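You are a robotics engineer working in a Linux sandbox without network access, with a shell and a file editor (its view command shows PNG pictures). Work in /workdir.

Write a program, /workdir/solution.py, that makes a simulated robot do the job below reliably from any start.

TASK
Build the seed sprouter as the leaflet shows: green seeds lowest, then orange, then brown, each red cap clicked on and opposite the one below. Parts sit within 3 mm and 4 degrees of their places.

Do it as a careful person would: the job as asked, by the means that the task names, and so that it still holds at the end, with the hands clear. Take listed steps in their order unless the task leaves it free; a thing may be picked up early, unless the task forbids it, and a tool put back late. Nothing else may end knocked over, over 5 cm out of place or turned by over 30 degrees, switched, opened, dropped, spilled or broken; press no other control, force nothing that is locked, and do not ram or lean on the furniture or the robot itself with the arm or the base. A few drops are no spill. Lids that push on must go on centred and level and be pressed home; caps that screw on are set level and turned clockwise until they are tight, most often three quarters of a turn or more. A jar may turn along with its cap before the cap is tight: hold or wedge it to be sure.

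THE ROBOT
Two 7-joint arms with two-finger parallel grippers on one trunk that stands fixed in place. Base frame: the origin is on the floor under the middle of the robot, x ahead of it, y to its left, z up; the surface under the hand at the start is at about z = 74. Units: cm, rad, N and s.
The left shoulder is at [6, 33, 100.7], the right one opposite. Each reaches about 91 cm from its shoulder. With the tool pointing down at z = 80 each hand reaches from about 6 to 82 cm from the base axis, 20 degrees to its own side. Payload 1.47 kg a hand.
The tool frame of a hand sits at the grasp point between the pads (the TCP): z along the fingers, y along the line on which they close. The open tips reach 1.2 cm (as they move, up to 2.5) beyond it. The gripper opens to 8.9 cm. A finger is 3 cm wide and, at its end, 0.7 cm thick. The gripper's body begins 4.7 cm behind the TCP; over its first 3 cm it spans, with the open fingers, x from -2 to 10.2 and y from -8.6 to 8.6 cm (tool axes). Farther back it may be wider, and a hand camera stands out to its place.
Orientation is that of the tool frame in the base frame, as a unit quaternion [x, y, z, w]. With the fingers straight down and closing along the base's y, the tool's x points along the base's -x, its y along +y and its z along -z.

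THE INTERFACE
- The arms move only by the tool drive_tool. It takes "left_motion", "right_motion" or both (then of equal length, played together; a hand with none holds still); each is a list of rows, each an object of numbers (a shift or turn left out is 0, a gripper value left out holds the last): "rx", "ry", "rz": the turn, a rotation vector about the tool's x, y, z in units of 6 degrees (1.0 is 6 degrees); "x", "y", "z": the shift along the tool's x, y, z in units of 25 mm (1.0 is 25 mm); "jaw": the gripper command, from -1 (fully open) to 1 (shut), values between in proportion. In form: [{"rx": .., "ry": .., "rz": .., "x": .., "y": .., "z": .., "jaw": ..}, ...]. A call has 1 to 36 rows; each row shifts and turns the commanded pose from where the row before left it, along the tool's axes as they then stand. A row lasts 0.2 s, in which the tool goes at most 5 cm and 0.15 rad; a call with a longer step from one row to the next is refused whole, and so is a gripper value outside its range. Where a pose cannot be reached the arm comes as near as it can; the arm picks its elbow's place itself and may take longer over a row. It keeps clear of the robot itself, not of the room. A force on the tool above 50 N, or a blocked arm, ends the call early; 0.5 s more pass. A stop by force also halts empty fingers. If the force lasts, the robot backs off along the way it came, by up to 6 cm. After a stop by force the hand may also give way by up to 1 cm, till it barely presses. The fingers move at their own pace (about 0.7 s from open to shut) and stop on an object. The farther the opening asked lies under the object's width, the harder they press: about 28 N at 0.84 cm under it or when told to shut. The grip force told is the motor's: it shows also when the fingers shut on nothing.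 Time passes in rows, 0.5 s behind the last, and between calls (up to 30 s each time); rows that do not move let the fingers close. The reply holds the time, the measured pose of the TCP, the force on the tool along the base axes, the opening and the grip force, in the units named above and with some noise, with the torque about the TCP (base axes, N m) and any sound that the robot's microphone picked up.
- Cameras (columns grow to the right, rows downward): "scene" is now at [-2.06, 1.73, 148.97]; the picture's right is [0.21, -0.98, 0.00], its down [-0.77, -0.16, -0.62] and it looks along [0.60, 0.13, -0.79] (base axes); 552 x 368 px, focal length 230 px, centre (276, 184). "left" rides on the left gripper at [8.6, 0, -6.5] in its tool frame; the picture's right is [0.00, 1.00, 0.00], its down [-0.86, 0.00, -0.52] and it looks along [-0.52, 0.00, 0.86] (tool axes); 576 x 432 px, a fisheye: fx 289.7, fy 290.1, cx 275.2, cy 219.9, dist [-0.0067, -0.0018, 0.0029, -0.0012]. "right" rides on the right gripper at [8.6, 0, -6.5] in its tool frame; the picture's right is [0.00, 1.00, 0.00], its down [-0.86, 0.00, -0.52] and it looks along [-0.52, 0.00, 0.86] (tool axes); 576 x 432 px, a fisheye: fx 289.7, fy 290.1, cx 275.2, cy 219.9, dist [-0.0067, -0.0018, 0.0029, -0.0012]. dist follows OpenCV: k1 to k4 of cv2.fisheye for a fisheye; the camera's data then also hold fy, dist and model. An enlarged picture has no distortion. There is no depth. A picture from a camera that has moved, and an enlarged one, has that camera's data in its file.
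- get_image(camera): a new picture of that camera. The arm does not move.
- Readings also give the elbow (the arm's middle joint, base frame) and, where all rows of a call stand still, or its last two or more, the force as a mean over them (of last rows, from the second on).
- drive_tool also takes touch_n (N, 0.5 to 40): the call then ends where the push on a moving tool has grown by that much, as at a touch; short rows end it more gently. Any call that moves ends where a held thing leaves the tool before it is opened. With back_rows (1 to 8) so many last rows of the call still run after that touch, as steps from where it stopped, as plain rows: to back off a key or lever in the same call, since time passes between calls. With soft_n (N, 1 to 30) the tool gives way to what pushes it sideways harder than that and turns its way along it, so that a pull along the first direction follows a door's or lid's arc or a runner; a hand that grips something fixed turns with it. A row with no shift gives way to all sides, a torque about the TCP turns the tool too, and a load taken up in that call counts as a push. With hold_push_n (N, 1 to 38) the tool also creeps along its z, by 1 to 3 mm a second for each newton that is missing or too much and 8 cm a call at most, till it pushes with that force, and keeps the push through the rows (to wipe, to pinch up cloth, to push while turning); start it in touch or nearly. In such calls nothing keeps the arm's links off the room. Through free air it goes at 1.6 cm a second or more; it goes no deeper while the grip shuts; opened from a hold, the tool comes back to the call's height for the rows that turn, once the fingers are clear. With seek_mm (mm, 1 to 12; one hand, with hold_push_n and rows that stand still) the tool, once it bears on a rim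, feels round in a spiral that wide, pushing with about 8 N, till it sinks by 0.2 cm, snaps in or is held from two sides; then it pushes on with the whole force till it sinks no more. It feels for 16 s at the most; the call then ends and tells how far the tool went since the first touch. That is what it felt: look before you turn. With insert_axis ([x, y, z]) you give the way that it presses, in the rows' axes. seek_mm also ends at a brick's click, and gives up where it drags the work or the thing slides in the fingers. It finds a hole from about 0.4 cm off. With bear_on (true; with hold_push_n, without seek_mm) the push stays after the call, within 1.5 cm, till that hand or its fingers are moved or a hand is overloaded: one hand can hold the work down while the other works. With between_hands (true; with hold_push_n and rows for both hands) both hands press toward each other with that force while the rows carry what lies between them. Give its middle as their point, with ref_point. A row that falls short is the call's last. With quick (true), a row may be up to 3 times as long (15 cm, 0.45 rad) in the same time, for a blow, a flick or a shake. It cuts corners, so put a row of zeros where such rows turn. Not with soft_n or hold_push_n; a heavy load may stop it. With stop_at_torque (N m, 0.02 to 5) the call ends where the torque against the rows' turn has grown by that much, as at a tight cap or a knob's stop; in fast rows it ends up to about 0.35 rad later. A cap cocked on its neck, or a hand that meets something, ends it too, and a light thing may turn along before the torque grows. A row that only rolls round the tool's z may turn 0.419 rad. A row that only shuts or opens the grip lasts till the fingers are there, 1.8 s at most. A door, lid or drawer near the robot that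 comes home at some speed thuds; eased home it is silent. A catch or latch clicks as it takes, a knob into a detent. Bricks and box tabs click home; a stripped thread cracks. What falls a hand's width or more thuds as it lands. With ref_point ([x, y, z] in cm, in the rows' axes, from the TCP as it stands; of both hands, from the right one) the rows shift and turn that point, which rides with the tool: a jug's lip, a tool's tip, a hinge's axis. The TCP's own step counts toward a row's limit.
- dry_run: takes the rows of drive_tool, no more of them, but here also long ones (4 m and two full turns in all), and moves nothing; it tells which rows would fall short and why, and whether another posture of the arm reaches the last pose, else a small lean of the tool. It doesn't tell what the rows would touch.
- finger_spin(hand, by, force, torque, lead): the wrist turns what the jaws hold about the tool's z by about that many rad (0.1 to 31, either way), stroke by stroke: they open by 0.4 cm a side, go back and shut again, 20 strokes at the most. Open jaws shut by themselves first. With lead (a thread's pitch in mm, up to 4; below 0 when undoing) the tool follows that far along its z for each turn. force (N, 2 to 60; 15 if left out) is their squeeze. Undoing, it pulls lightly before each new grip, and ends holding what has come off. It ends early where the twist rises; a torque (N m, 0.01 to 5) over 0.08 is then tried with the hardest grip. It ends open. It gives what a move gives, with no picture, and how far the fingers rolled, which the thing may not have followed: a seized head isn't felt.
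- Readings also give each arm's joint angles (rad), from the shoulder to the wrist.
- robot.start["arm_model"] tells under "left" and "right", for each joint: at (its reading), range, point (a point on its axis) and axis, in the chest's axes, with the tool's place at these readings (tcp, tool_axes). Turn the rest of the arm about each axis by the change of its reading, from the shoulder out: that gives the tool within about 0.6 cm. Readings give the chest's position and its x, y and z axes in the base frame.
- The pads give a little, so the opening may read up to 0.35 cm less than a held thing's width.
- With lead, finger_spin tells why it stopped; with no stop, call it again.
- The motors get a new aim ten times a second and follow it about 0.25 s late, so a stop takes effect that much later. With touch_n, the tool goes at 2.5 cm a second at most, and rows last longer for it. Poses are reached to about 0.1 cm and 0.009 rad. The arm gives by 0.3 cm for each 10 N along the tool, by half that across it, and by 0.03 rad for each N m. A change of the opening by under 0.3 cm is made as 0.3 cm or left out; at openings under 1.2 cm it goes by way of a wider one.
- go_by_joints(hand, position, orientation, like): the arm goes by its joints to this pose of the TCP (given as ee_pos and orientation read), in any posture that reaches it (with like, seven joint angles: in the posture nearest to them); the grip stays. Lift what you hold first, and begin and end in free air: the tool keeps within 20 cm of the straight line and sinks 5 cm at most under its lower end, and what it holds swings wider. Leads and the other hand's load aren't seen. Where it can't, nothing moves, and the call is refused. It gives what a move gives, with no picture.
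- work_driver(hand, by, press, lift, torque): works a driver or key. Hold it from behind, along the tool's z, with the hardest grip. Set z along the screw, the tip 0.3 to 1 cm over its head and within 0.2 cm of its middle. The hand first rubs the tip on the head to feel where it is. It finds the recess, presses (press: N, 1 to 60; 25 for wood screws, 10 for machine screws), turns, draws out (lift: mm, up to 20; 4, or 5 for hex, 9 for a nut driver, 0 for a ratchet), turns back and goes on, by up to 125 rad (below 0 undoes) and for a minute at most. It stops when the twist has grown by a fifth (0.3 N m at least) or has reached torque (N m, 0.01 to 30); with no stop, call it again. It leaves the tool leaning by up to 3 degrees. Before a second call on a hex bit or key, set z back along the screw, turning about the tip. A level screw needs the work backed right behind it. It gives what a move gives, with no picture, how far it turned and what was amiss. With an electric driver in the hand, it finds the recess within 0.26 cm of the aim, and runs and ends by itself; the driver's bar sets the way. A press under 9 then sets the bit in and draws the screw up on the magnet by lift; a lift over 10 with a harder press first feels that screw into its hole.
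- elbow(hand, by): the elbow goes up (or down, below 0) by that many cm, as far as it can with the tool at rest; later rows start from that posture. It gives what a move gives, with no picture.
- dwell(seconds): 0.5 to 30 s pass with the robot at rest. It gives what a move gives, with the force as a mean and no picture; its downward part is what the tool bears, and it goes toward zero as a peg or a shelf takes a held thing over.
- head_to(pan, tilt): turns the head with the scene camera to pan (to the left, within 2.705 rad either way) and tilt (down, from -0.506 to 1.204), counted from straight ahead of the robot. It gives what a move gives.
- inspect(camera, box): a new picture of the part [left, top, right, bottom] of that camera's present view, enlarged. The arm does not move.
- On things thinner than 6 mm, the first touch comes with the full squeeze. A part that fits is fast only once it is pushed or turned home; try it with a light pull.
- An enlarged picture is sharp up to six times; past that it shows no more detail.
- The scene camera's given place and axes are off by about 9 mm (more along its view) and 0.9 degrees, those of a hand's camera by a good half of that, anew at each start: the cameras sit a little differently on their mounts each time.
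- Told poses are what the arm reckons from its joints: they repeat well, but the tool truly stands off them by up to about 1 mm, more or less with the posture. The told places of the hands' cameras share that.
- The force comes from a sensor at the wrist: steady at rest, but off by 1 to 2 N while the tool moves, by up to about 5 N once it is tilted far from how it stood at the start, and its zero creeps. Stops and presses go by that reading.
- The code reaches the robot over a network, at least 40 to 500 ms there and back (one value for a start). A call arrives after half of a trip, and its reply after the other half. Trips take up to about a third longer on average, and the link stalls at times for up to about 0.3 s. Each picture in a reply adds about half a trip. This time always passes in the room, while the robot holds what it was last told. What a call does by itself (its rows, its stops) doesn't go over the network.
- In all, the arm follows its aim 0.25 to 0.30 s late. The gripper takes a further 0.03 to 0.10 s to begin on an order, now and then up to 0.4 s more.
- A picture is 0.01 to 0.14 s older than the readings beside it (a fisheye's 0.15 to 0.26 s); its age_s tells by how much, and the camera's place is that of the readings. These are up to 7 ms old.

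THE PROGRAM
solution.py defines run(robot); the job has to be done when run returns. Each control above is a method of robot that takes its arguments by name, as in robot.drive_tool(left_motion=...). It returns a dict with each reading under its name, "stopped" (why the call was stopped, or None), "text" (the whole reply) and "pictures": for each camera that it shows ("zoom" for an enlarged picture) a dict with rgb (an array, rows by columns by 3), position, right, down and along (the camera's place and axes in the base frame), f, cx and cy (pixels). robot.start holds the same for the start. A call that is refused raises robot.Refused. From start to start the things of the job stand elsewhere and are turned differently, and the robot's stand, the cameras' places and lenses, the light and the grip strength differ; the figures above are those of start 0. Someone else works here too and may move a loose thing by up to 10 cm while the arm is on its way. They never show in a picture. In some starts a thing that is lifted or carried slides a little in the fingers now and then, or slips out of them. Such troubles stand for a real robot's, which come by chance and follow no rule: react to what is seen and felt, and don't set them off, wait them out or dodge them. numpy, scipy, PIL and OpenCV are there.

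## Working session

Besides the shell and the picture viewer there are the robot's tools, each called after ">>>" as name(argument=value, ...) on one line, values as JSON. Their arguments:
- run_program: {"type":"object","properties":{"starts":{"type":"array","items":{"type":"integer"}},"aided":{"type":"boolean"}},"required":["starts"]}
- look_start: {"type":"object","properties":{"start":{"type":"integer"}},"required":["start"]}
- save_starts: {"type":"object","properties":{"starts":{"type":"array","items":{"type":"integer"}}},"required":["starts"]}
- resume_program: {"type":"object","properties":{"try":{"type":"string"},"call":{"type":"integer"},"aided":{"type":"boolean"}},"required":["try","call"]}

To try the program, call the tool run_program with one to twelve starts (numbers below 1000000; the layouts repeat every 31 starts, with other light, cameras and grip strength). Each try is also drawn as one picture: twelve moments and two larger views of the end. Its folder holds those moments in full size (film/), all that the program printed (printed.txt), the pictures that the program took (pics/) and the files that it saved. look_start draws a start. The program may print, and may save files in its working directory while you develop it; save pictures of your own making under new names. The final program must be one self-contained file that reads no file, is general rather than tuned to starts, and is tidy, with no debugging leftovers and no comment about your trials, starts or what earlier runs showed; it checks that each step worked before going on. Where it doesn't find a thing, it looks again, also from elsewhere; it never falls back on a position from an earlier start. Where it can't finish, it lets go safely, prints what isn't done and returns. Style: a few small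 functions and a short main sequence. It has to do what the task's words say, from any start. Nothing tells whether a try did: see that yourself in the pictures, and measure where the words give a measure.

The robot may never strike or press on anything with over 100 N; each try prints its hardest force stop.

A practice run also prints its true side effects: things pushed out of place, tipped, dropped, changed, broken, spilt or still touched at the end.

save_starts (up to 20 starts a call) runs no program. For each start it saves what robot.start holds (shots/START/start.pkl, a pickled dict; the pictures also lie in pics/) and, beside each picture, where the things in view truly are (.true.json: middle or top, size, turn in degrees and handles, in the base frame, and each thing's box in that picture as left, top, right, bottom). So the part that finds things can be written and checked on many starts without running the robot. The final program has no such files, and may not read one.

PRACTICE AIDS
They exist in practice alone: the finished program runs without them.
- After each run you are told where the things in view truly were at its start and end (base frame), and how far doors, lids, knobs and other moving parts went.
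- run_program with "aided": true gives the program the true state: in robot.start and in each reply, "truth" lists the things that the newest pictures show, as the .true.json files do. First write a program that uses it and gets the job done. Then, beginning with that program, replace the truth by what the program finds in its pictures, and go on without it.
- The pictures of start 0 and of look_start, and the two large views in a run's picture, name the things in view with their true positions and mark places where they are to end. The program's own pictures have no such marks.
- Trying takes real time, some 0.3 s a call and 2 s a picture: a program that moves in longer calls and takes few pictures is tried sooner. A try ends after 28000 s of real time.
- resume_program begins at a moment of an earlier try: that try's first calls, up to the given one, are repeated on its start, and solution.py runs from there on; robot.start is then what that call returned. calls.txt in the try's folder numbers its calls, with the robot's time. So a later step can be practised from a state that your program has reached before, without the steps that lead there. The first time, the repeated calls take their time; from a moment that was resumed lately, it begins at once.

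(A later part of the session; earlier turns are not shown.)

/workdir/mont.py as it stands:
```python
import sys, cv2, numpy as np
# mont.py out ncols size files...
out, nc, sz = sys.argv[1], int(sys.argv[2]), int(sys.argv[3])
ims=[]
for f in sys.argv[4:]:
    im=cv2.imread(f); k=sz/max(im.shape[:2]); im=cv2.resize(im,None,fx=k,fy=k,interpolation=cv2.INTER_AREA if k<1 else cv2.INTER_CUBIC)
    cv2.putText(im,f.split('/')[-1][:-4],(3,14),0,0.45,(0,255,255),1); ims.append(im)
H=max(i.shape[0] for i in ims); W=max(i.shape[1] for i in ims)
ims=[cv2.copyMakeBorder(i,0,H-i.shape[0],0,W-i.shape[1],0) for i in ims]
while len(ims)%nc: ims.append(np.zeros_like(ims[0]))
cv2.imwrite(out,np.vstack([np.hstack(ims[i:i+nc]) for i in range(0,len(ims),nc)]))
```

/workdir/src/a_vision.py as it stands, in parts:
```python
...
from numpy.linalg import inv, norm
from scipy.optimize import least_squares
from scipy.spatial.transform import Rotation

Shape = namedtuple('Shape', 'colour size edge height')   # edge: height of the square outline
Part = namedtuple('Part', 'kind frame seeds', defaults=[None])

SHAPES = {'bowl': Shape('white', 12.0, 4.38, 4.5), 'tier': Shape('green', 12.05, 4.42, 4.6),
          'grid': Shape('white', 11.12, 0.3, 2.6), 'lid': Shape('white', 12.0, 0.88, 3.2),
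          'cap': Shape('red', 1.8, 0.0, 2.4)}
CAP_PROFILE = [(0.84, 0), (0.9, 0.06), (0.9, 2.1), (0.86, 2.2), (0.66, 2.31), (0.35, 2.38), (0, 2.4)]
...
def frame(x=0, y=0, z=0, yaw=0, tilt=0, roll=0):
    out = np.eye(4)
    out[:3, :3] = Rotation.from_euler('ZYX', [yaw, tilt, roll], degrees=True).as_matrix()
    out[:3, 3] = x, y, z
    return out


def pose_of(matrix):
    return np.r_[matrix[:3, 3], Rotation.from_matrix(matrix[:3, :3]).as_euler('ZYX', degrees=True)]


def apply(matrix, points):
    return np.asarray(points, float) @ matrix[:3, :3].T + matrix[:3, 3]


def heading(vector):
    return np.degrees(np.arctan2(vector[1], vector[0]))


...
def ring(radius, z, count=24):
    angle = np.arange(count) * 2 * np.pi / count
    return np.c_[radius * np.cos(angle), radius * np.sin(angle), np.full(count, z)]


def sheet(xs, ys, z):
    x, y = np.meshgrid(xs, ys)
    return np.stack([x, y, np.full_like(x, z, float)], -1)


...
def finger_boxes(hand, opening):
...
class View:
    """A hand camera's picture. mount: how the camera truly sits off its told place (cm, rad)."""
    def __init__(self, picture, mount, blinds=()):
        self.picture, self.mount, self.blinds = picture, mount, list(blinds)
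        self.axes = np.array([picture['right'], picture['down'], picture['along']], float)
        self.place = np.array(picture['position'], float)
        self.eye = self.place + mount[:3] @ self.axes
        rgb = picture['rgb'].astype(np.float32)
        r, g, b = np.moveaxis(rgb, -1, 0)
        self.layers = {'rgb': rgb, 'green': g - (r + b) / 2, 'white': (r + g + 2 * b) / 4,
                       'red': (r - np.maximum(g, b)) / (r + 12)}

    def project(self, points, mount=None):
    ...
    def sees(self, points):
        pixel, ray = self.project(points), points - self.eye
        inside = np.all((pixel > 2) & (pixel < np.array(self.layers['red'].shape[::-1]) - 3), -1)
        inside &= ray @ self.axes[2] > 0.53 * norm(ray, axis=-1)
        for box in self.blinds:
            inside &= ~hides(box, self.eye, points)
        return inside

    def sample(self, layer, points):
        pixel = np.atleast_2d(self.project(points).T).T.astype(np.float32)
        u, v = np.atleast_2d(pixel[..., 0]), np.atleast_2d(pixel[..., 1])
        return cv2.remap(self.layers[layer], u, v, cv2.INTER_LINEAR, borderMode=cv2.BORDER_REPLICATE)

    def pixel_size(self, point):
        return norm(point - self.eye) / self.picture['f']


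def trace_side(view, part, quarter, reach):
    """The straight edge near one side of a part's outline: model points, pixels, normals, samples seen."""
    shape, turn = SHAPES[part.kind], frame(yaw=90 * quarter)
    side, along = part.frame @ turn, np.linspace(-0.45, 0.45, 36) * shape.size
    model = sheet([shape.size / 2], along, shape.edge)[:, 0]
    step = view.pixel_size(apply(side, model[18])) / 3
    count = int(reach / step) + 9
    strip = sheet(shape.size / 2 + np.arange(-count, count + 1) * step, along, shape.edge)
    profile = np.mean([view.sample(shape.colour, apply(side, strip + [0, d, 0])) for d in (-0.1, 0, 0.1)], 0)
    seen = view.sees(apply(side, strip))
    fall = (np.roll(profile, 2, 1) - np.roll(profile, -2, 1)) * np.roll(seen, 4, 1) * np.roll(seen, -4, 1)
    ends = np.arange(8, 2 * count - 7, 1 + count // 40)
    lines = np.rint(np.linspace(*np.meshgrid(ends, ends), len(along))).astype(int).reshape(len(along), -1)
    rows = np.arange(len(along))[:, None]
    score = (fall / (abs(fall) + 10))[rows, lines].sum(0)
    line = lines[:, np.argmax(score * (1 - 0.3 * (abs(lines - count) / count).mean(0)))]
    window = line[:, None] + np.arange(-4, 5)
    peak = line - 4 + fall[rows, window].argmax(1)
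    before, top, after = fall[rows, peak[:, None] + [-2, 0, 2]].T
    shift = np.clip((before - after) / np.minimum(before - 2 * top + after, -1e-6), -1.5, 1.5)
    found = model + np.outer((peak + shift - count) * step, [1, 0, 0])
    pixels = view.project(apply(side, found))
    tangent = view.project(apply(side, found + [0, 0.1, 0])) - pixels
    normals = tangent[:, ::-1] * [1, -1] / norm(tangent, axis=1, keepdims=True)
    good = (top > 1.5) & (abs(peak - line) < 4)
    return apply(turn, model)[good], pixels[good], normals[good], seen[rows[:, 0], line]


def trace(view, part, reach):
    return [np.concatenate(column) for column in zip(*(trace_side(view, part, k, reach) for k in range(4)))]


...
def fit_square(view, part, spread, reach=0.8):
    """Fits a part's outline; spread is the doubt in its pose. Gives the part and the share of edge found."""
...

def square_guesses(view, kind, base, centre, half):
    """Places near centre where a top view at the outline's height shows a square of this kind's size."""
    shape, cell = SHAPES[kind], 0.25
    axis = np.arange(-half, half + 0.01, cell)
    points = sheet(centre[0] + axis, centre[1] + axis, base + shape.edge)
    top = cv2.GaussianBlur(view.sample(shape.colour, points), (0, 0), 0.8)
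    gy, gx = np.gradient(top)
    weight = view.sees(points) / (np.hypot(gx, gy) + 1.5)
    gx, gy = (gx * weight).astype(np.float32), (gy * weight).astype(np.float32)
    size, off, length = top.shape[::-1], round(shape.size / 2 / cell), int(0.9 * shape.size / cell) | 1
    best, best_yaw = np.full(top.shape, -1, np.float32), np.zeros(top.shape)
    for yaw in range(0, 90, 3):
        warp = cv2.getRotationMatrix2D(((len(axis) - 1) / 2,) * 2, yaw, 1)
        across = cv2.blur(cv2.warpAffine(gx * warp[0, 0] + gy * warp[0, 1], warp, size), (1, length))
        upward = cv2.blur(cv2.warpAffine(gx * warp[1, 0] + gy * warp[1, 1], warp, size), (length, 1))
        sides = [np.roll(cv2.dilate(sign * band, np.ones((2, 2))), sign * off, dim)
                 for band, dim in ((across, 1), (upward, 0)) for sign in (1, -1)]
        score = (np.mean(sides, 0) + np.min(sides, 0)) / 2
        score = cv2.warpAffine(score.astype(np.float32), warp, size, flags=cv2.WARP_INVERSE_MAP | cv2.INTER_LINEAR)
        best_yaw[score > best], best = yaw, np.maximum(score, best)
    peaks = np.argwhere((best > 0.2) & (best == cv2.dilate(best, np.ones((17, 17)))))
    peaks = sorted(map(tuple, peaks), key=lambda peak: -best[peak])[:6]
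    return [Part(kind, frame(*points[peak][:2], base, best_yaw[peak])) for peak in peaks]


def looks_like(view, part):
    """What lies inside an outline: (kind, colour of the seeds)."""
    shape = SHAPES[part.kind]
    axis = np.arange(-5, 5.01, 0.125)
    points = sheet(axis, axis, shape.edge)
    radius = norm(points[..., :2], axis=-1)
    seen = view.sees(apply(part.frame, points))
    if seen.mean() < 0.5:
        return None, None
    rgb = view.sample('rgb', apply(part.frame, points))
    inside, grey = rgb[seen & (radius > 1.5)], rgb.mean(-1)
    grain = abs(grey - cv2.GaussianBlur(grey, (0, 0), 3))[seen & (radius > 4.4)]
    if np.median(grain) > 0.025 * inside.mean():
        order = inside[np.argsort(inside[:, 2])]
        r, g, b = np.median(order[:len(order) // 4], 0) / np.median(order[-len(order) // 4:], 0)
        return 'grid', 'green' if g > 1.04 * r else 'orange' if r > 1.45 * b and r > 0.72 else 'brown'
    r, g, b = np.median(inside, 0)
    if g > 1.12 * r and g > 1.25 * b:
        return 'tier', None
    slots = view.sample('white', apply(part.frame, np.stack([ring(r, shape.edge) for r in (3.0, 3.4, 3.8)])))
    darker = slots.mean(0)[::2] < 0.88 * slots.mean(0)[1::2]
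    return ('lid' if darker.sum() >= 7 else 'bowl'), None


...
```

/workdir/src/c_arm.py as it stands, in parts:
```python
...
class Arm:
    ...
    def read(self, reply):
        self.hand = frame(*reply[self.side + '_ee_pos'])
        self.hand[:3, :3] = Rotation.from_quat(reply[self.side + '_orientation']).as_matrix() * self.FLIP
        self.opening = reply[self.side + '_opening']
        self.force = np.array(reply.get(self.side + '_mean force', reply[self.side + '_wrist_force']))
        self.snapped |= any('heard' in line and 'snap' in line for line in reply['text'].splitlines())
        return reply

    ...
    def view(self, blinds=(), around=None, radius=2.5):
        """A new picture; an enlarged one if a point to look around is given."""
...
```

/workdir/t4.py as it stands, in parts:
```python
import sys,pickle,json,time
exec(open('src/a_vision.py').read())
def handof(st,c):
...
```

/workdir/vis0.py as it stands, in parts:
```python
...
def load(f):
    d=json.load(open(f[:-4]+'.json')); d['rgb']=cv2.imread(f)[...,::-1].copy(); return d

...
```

View /workdir/a.png

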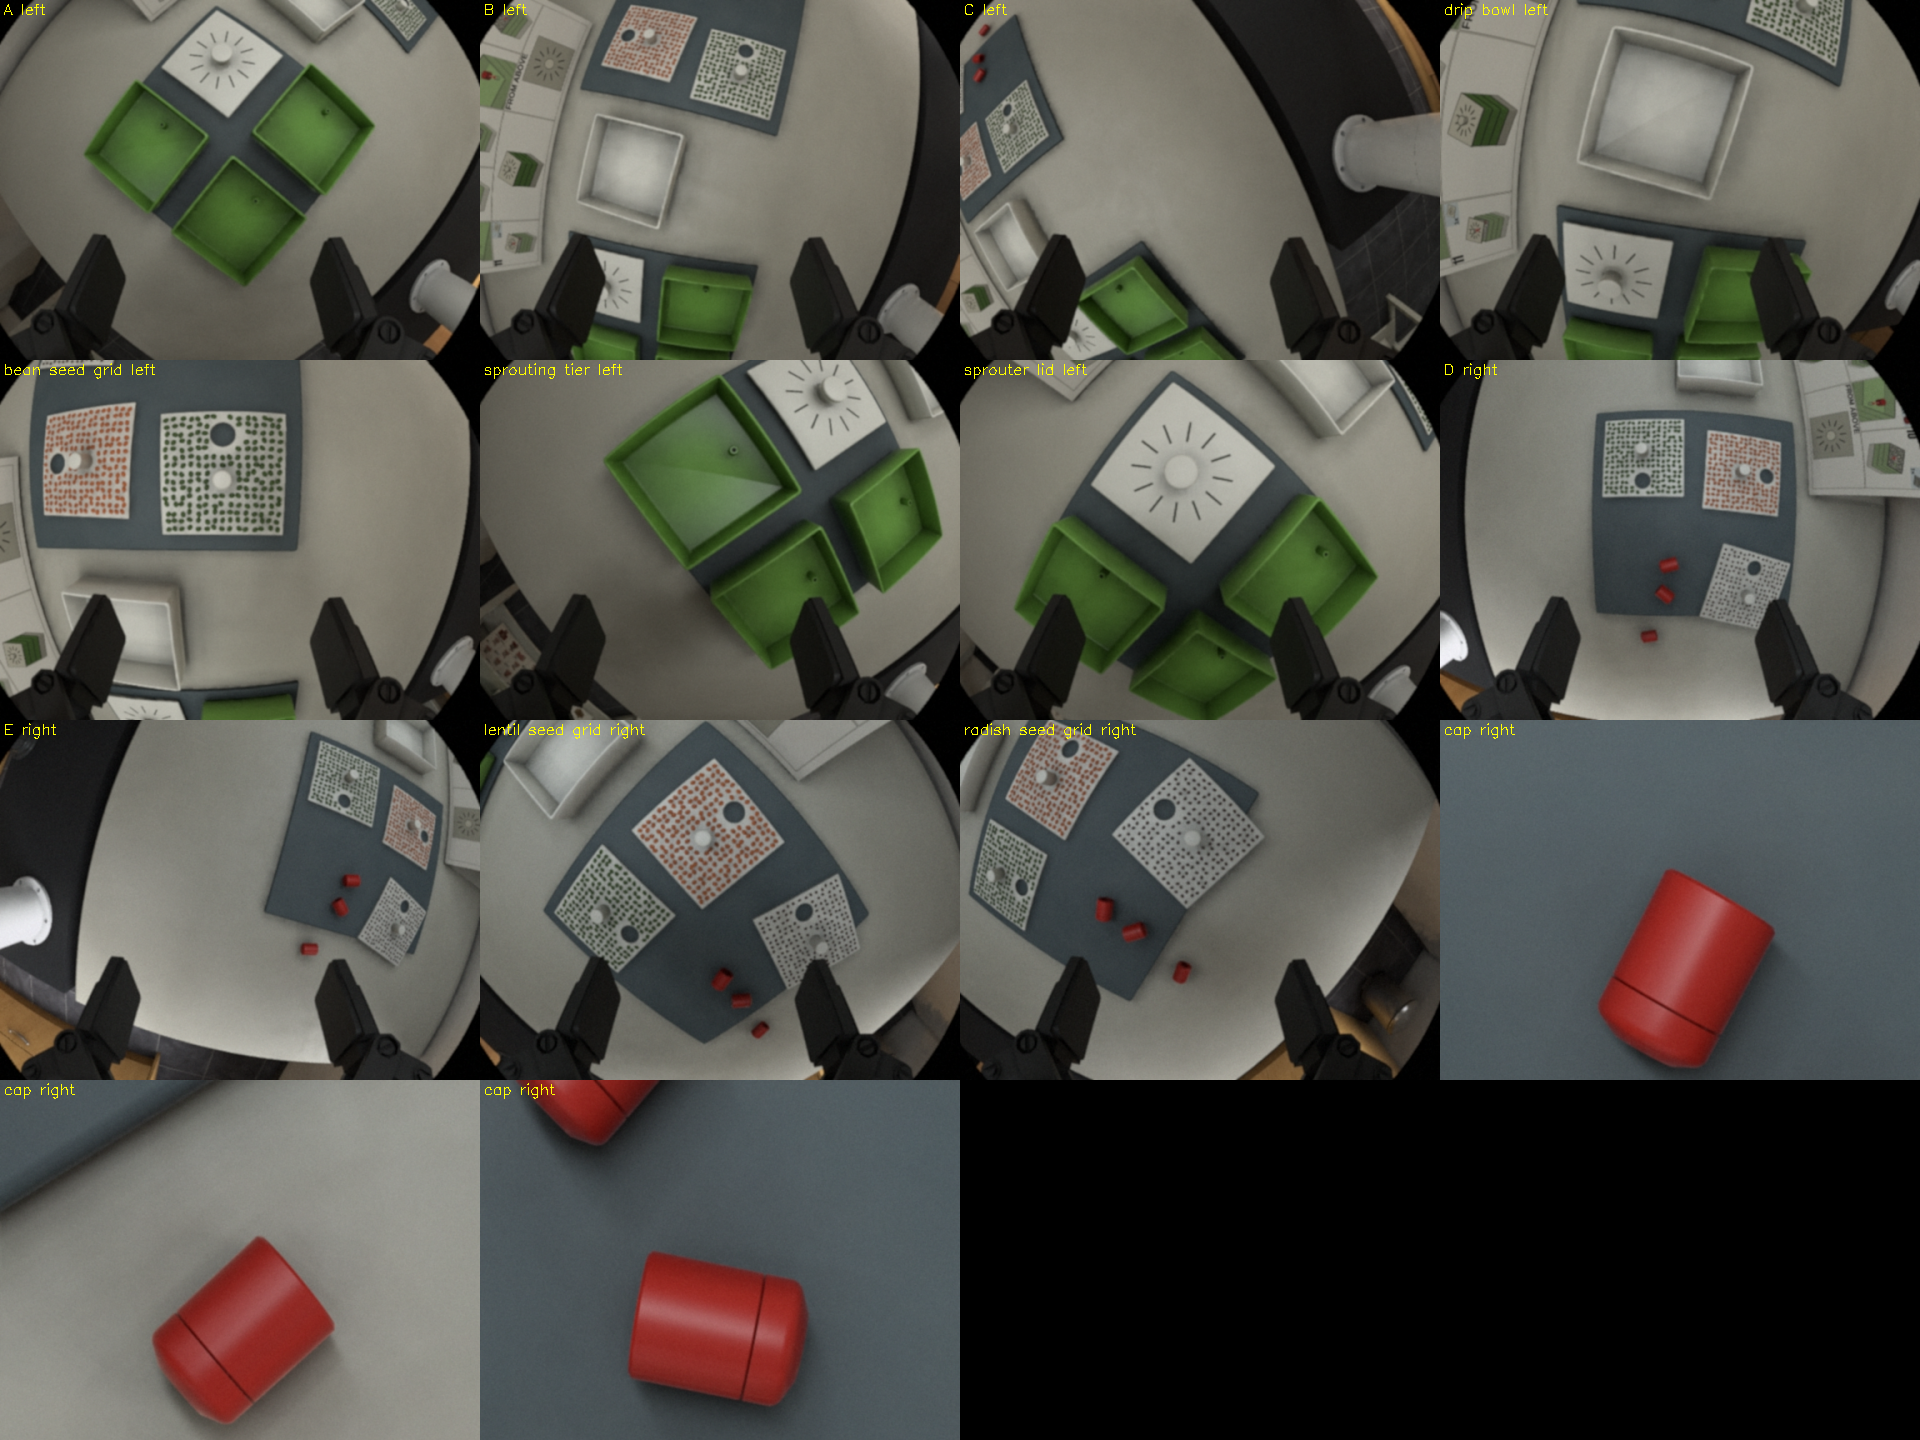

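View /workdir/b.png

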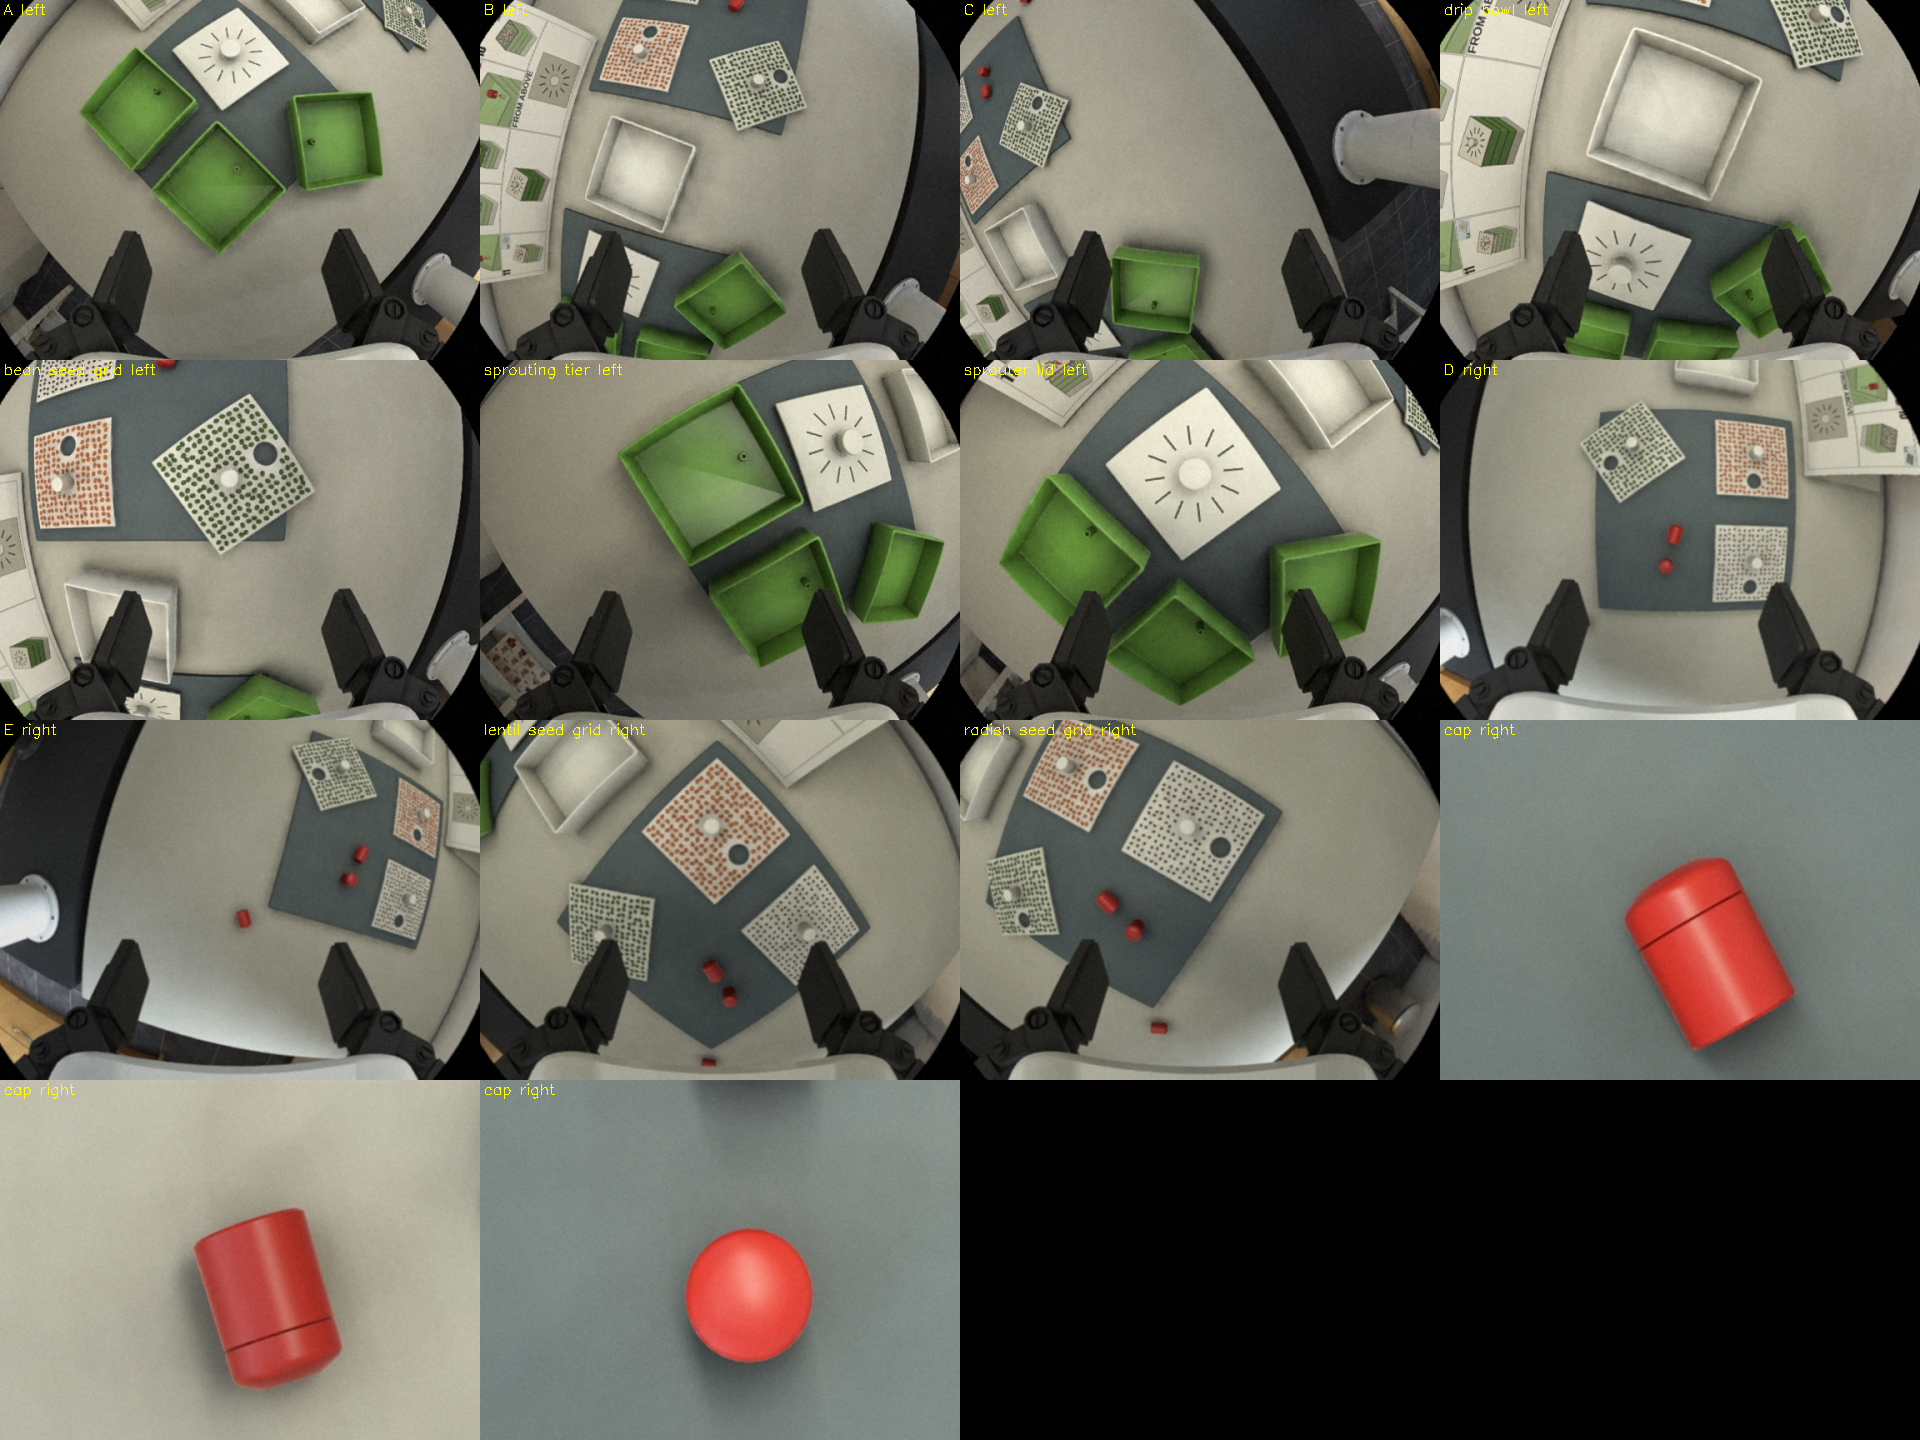

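```bash
cd /workdir && ls runs/005_start0/pics | grep png | tr '\n' ' '; echo; ls runs/006_start0/pics | grep png| tr '\n' ' '; python3 mont.py a.png 4 480 $(ls runs/005_start0/pics/0{3[4-9],4*,50}_left.png) $(ls runs/006_start0/pics/0{3[7-9],4*,59,6[0-4],7[6-9]}_left.png); python3 -c "
import cv2; print(cv2.imread('/workdir/a.png').shape)"
```

```text
000_left.png 000_right.png 000_scene.png 031_left.png 034_left.png 036_left.png 038_left.png 041_left.png 043_left.png 047_left.png 050_left.png 051_scene.png 052_scene.png 056_right.png 058_right.png 061_right.png 063_right.png 066_scene.png 068_scene.png 070_right.png 071_scene.png 073_right.png 075_scene.png 
000_left.png 000_right.png 000_scene.png 017_right.png 023_scene.png 025_right.png 027_right.png 030_scene.png 031_scene.png 033_left.png 037_left.png 040_left.png 042_left.png 049_left.png 052_left.png 053_scene.png 055_left.png 059_left.png 062_left.png 064_left.png 068_left.png 069_scene.png 074_left.png 076_left.png 079_left.png 082_left.png 083_scene.png (1440, 1920, 3)
```

View /workdir/a.png

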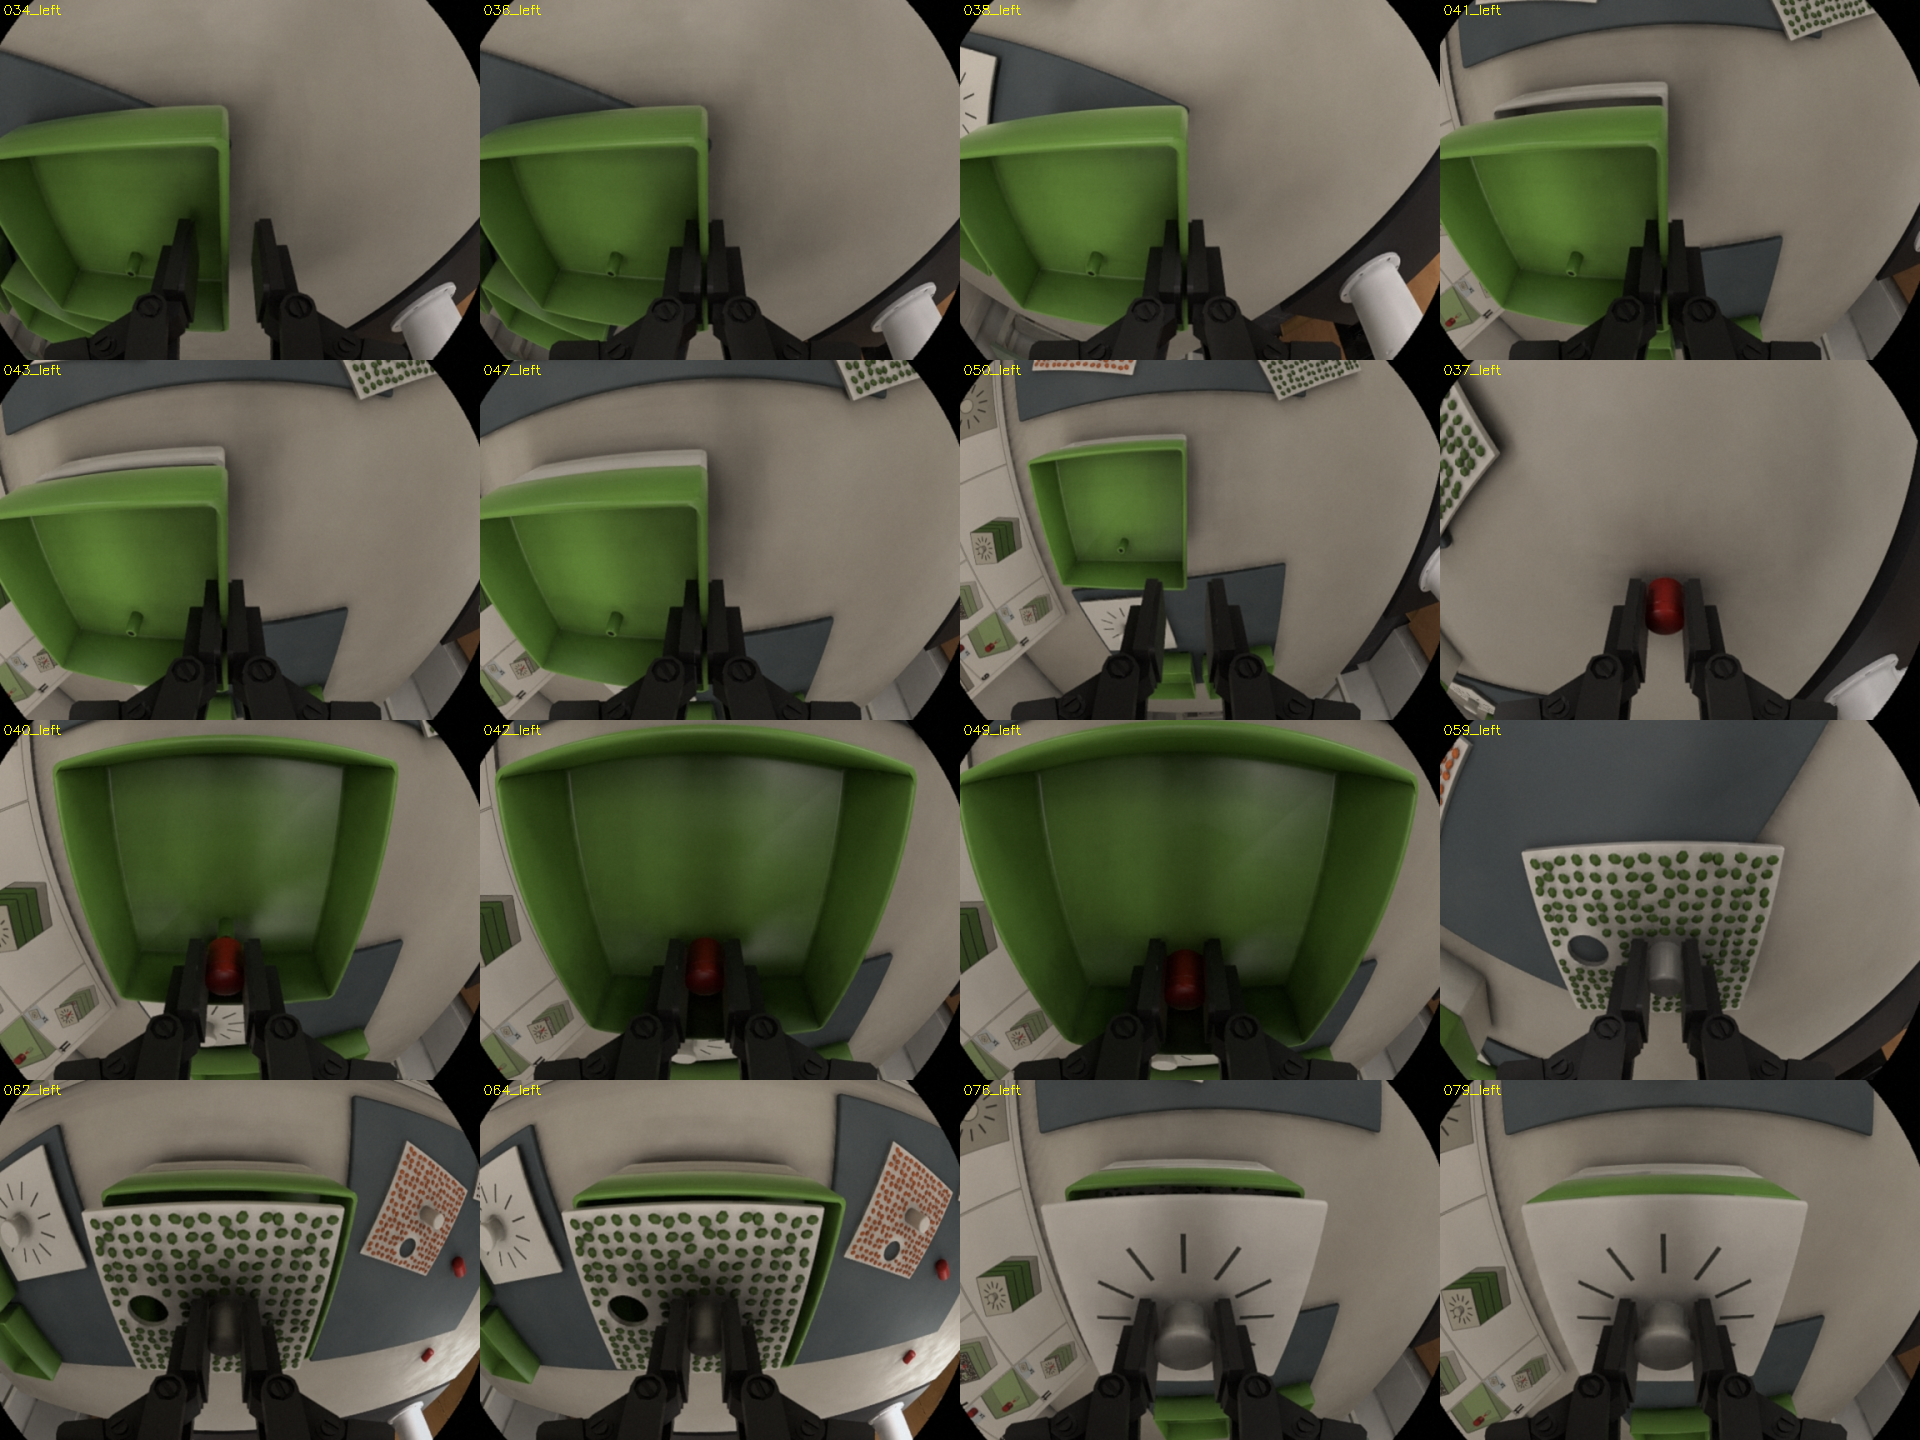

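```bash
cd /workdir && nproc && free -g | head -2 && python3 - <<'E'
import re
s=open('src/a_vision.py').read()
s=s.replace("""Shape = namedtuple('Shape', 'colour size edge height')   # edge: height of the square outline""","""Shape = namedtuple('Shape', 'colour size skirt edge height')   # skirt, edge: heights of the outline""")
s=s.replace("""SHAPES = {'bowl': Shape('white', 12.0, 4.38, 4.5), 'tier': Shape('green', 12.05, 4.42, 4.6),
          'grid': Shape('white', 11.12, 0.3, 2.6), 'lid': Shape('white', 12.0, 0.88, 3.2),
          'cap': Shape('red', 1.8, 0.0, 2.4)}""","""SHAPES = {'bowl': Shape('white', 12.0, 4.38, 4.38, 4.5), 'tier': Shape('green', 12.05, 0.65, 4.42, 4.6),
          'grid': Shape('white', 11.12, 0.3, 0.3, 2.6), 'lid': Shape('white', 12.0, 0.88, 0.88, 3.2),
          'cap': Shape('red', 1.8, 0.0, 2.3, 2.4)}""")
a=s.index('def trace_side'); 
s=s[:a]+'''def trace_side(view, part, quarter, reach):
    """The straight edge near one side of a part's outline: model points, pixels, normals, samples seen."""
    shape, turn = SHAPES[part.kind], frame(yaw=90 * quarter)
    side, along, half = part.frame @ turn, np.linspace(-0.45, 0.45, 36) * shape.size, shape.size / 2
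    height = shape.skirt if apply(inv(side), view.eye)[0] > half else shape.edge
    model = sheet([half], along, height)[:, 0]
    step = view.pixel_size(apply(side, model[18])) / 3
    count = int(reach / step) + 9
    strip = sheet(half + np.arange(-count, count + 1) * step, along, height)
    profile = np.mean([view.sample(shape.colour, apply(side, strip + [0, d, 0])) for d in (-0.1, 0, 0.1)], 0)
    seen = view.sees(apply(side, strip))
    fall = (np.roll(profile, 2, 1) - np.roll(profile, -2, 1)) * np.roll(seen, 4, 1) * np.roll(seen, -4, 1)
    ends = np.arange(8, 2 * count - 7, 1 + count // 40)
    lines = np.rint(np.linspace(*np.meshgrid(ends, ends), len(along))).astype(int).reshape(len(along), -1)
    rows = np.arange(len(along))[:, None]
    score = (fall / (abs(fall) + 10))[rows, lines].sum(0)
    line = lines[:, np.argmax(score * (1 - 0.3 * (abs(lines - count) / count).mean(0)))]
    peak = line - 4 + fall[rows, line[:, None] + np.arange(-4, 5)].argmax(1)
    before, top, after = fall[rows, peak[:, None] + [-2, 0, 2]].T
    shift = np.clip((before - after) / np.minimum(before - 2 * top + after, -1e-6), -1.5, 1.5)
    found = model + np.outer((peak + shift - count) * step, [1, 0, 0])
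    pixels = view.project(apply(side, found))
    tangent = view.project(apply(side, found + [0, 0.1, 0])) - pixels
    normals = tangent[:, ::-1] * [1, -1] / norm(tangent, axis=1, keepdims=True)
    good = (median_filter(fall[rows[:, 0], line], 9) > 2.0) & (top > 2.0) & (abs(peak - line) < 4)
    return apply(turn, model)[good], pixels[good], normals[good], seen[rows[:, 0], line]


'''+s[s.index('def trace(view'):]
s=s.replace("from scipy.optimize","from scipy.ndimage import median_filter\nfrom scipy.optimize")
a=s.index('def square_guesses'); b=s.index('def looks_like')
s=s[:a]+'''def outline_slopes(view, shape, ground):
    """Top view of the edges that face the camera at skirt height or face away at the top: x and y parts."""
    slopes = 0
    for height, facing in ((shape.skirt, 1), (shape.edge, -1)):
        points = ground + [0, 0, height]
        top = cv2.GaussianBlur(view.sample(shape.colour, points), (0, 0), 0.8)
        slope = np.dstack(np.gradient(top)[::-1])
        counts = view.sees(points) & (facing * (slope * (points - view.eye)[..., :2]).sum(-1) > 0)
        slopes = slopes + slope * (counts / (norm(slope, axis=-1) + 1.5))[..., None]
    return slopes.astype(np.float32)


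def square_guesses(view, kind, base, centre, half):
    """Places near centre where the view shows a square outline of this kind's size."""
    shape, cell = SHAPES[kind], 0.25
    axis = np.arange(-half, half + 0.01, cell)
    ground = sheet(centre[0] + axis, centre[1] + axis, base)
    slopes, size = outline_slopes(view, shape, ground), (len(axis), len(axis))
    off, length = round(shape.size / 2 / cell), int(0.9 * shape.size / cell) | 1
    best, best_yaw = np.full(size, -1, np.float32), np.zeros(size)
    for yaw in range(0, 90, 3):
        warp = cv2.getRotationMatrix2D(((len(axis) - 1) / 2,) * 2, yaw, 1)
        across, upward = cv2.split(cv2.warpAffine(cv2.transform(slopes, warp[:, :2]), warp, size))
        bands = (cv2.blur(across, (1, length)), 1), (cv2.blur(upward, (length, 1)), 0)
        sides = [np.roll(cv2.dilate(sign * band, np.ones((3, 3))), sign * off, dim)
                 for band, dim in bands for sign in (1, -1)]
        score = 0.7 * np.mean(sides, 0) + 0.3 * np.min(sides, 0)
        score = cv2.warpAffine(score, warp, size, flags=cv2.WARP_INVERSE_MAP | cv2.INTER_LINEAR)
        best_yaw[score > best], best = yaw, np.maximum(score, best)
    peaks = np.argwhere((best > 0.25) & (best == cv2.dilate(best, np.ones((17, 17)))))
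    peaks = sorted(map(tuple, peaks), key=lambda peak: -best[peak])[:8]
    return [Part(kind, frame(*ground[peak], best_yaw[peak]), best[peak]) for peak in peaks]


'''+s[b:]
open('src/a_vision.py','w').write(s)
E
cat > ev.py <<'E'
import pickle,sys,time
from multiprocessing import Pool
exec(open('src/a_vision.py').read())
KIND={'drip bowl':'bowl','sprouting tier':'tier','sprouter lid':'lid','bean seed grid':'grid','lentil seed grid':'grid','radish seed grid':'grid','siphon cap':'cap'}
def truth_parts(T):
    out=[]
    for t in T:
        if t['name'] in KIND: out.append((KIND[t['name']],t))
    return out
def views(s):
    T,out=pickle.load(open(f'runs/009_start{s}/data.pkl','rb'))
    for tag,side,p,h,o in out:
        if s==11 and side=='left': continue
        yield T,tag,side,View(p,np.zeros(6),finger_boxes(h,o))
def match(T,part):
    for k,t in truth_parts(T):
        if k==part.kind and norm(np.array(t['centre'][:2])-part.frame[:2,3])<2.2 and abs((heading(part.frame[:,0])-t['yaw']+45)%90-45)<6: return t
STARTS=[0,2,3,4,5,6,7,8,11,14]
E
cat > e1.py <<'E'
exec(open('ev.py').read())
def work(s):
    res=[]
    for T,tag,side,v in views(s):
        if tag=='cap': continue
        for kind in ('tier','grid','lid','bowl'):
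            got=set()
            for g in square_guesses(v,kind,74 if kind=='bowl' else 74.8,v.eye[:2],30):
                p,share=fit_square(v,g,(3,3,0.7,5,1,1),0.6)
                t=match(T,p)
                res.append((s,tag,kind,t['name'] if t else None,float(g.seeds),share,p.frame,norm(p.frame[:2,3]-v.eye[:2])))
                if t: got.add(id(t))
            for k,t in truth_parts(T):
                c=np.array(t['centre'])
                if k==kind and id(t) not in got and norm(c[:2]-v.eye[:2])<22 and v.sees(c+ring(8,0)).mean()>0.9: print('miss',s,tag,t['name'],round(norm(c[:2]-v.eye[:2])))
    return res
if __name__=='__main__':
    t=time.time(); res=sum(Pool(4).map(work,STARTS),[]); pickle.dump(res,open('e1.pkl','wb')); print(time.time()-t)
    for kind in ('tier','grid','lid','bowl'):
        for ok in (1,0):
            r=[x for x in res if x[2]==kind and bool(x[3])==ok and x[7]<22]
            print(kind,ok,len(r),'score',np.round(np.percentile([x[4] for x in r],[0,5,50,95,100]),2),'share',np.round(np.percentile([x[5] for x in r],[0,5,50,95,100]),2))
E
export OMP_NUM_THREADS=1; python3 e1.py
```

```text
2
               total        used        free      shared  buff/cache   available
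Mem:               3           0           3           0           0           3
miss 4 sprouting tier sprouting tier 0
miss 8 sprouting tier sprouting tier 0
miss 2 sprouting tier sprouting tier 0
miss 0 sprouting tier sprouting tier 0
miss 5 sprouting tier sprouting tier 0
miss 3 bean seed grid lentil seed grid 15
miss 3 sprouting tier sprouting tier 0
miss 3 D radish seed grid 20
miss 6 sprouting tier sprouting tier 0
miss 14 sprouting tier sprouting tier 0
147.5306556224823
tier 1 73 score [0.28 0.34 0.54 0.79 0.84] share [0.46 0.72 0.97 1.   1.  ]
tier 0 52 score [0.25 0.26 0.29 0.38 0.49] share [0.   0.22 0.36 0.6  0.62]
grid 1 191 score [0.33 0.55 0.94 0.96 0.96] share [0.88 0.99 1.   1.   1.  ]
grid 0 374 score [0.26 0.33 0.46 0.87 0.96] share [0.   0.19 0.56 1.   1.  ]
lid 1 61 score [0.42 0.47 0.96 0.97 0.97] share [0.93 0.97 1.   1.   1.  ]
lid 0 486 score [0.27 0.33 0.44 0.89 0.95] share [0.   0.19 0.53 1.   1.  ]
bowl 1 43 score [0.36 0.44 0.77 0.91 0.92] share [0.51 0.9  0.99 1.   1.  ]
bowl 0 551 score [0.26 0.29 0.39 0.62 0.92] share [0.   0.15 0.42 0.87 1.  ]
```

```bash
cd /workdir && cat > e2.py <<'E'
exec(open('ev.py').read())
import time
for T,tag,side,v in views(2):
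    if tag=='sprouting tier':
        t=time.time(); G=square_guesses(v,'tier',74.8,v.eye[:2],30); print(time.time()-t, v.eye)
        for g in G:
            t=time.time(); p,share=fit_square(v,g,(3,3,0.7,5,1,1),0.6); print(np.round(pose_of(g.frame),1),round(g.seeds,2),np.round(pose_of(p.frame),2),share,time.time()-t)
        sl=outline_slopes(v,SHAPES['tier'],sheet(v.eye[0]+np.arange(-30,30,.25),v.eye[1]+np.arange(-30,30,.25),74.8))
        cv2.imwrite('a.png',cv2.resize(np.dstack([sl*127+128,np.full(sl.shape[:2],128)]).astype(np.uint8),None,fx=3,fy=3))
E
python3 e2.py
```

```text
0.23071694374084473 [63.33 52.17 99.42]
[49.6 34.7 74.8  6.   0.   0. ] 0.74 [ 4.982e+01  3.562e+01  7.558e+01  5.670e+00  1.000e-02 -3.000e-02] 0.8888888888888888 0.08490443229675293
[47.8 50.9 74.8  6.   0.   0. ] 0.37 [ 4.839e+01  5.107e+01  7.578e+01  5.360e+00 -1.800e-01 -7.000e-02] 0.8728813559322034 0.0759279727935791
[52.1 51.4 74.8  6.   0.   0. ] 0.32 [ 5.232e+01  5.144e+01  7.579e+01  5.490e+00  1.000e-02 -5.000e-02] 0.48760330578512395 0.0808112621307373
[45.3 34.4 74.8  0.   0.   0. ] 0.31 [45.2  33.83 74.31  3.98  0.28  0.16] 0.2569444444444444 0.07833480834960938
[49.1 39.4 74.8  6.   0.   0. ] 0.28 [ 4.942e+01  3.954e+01  7.555e+01  5.760e+00  2.000e-01 -4.000e-02] 0.35294117647058826 0.07816362380981445
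```

View /workdir/a.png

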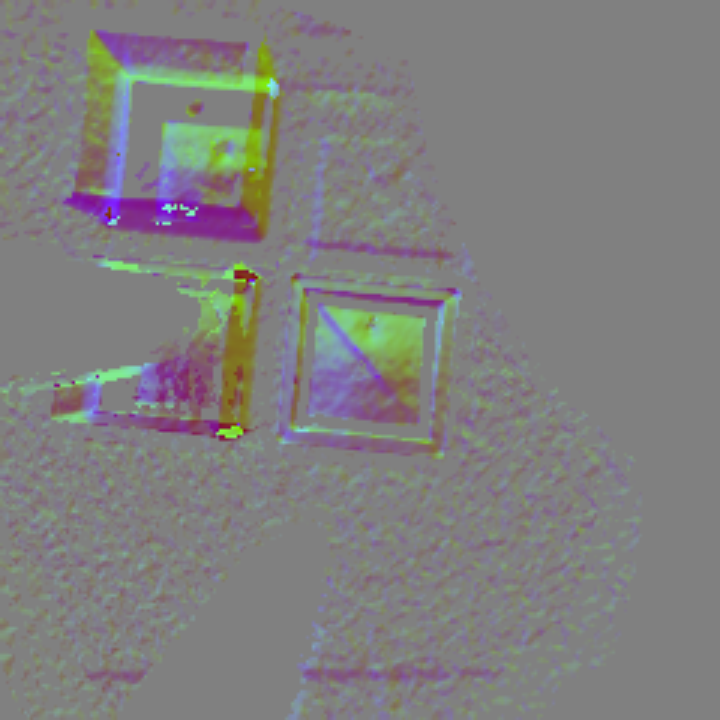

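```bash
cd /workdir && python3 - <<'E'
s=open('src/a_vision.py').read()
a=s.index('def outline_slopes'); b=s.index('def looks_like')
s=s[:a]+'''def slopes_of(view, layer, points):
    """Direction of the edges in a top view, as vectors of at most unit length."""
    slope = np.dstack(np.gradient(cv2.GaussianBlur(view.sample(layer, points), (0, 0), 0.8))[::-1])
    return (slope * (view.sees(points) / (norm(slope, axis=-1) + 1.5))[..., None]).astype(np.float32)


def square_guesses(view, kind, base, half):
    """Places round the foot of the camera where the view shows a square outline of this kind's size."""
    shape, cell = SHAPES[kind], 0.25
    axis = np.arange(-half, half + 0.01, cell)
    ground, size = sheet(view.eye[0] + axis, view.eye[1] + axis, base), (len(axis), len(axis))
    slopes = [slopes_of(view, shape.colour, ground + [0, 0, z]) for z in (shape.skirt, shape.edge)]
    off, length = round(shape.size / 2 / cell), int(0.9 * shape.size / cell) | 1
    best, best_yaw = np.full(size, -1, np.float32), np.zeros(size)
    for yaw in range(0, 90, 3):
        sides = []
        for quarter in range(4):
            warp = cv2.getRotationMatrix2D(((len(axis) - 1) / 2,) * 2, yaw + 90 * quarter, 1)
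            low, high = (cv2.warpAffine(cv2.transform(slope, warp[:1, :2]), warp, size) for slope in slopes)
            band = cv2.dilate(cv2.blur(np.where(axis > 0, low, high), (1, length)), np.ones((1, 3)))
            sides.append(cv2.warpAffine(np.roll(band, off, 1), cv2.invertAffineTransform(warp), size))
        score = 0.7 * np.mean(sides, 0) + 0.3 * np.min(sides, 0)
        best_yaw[score > best], best = yaw, np.maximum(score, best)
    peaks = np.argwhere((best > 0.3) & (best == cv2.dilate(best, np.ones((17, 17)))))
    peaks = sorted(map(tuple, peaks), key=lambda peak: -best[peak])[:7]
    return [Part(kind, frame(*ground[peak], best_yaw[peak]), best[peak]) for peak in peaks]


'''+s[b:]
s=s.replace("'green': g - (r + b) / 2","'green': (2 * g - r - b) / 6")
open('src/a_vision.py','w').write(s)
E
sed -i 's/,v.eye\[:2\],30)/,30)/; s/Pool(4)/Pool(2)/' e1.py; export OMP_NUM_THREADS=1; python3 e1.py
```

```text
157.24640917778015
tier 1 76 score [0.31 0.34 0.65 0.77 0.8 ] share [0.42 0.62 0.93 1.   1.  ]
tier 0 13 score [0.3  0.3  0.33 0.43 0.43] share [0.19 0.23 0.39 0.61 0.62]
grid 1 113 score [0.33 0.47 0.87 0.96 0.96] share [0.88 0.98 1.   1.   1.  ]
grid 0 360 score [0.31 0.35 0.48 0.87 0.96] share [0.   0.24 0.6  1.   1.  ]
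lid 1 37 score [0.41 0.45 0.95 0.97 0.97] share [0.93 0.97 1.   1.   1.  ]
lid 0 434 score [0.31 0.34 0.45 0.89 0.95] share [0.   0.21 0.56 1.   1.  ]
bowl 1 40 score [0.32 0.37 0.73 0.9  0.92] share [0.51 0.69 0.99 1.   1.  ]
bowl 0 453 score [0.3  0.31 0.4  0.61 0.92] share [0.   0.17 0.44 0.91 1.  ]
```

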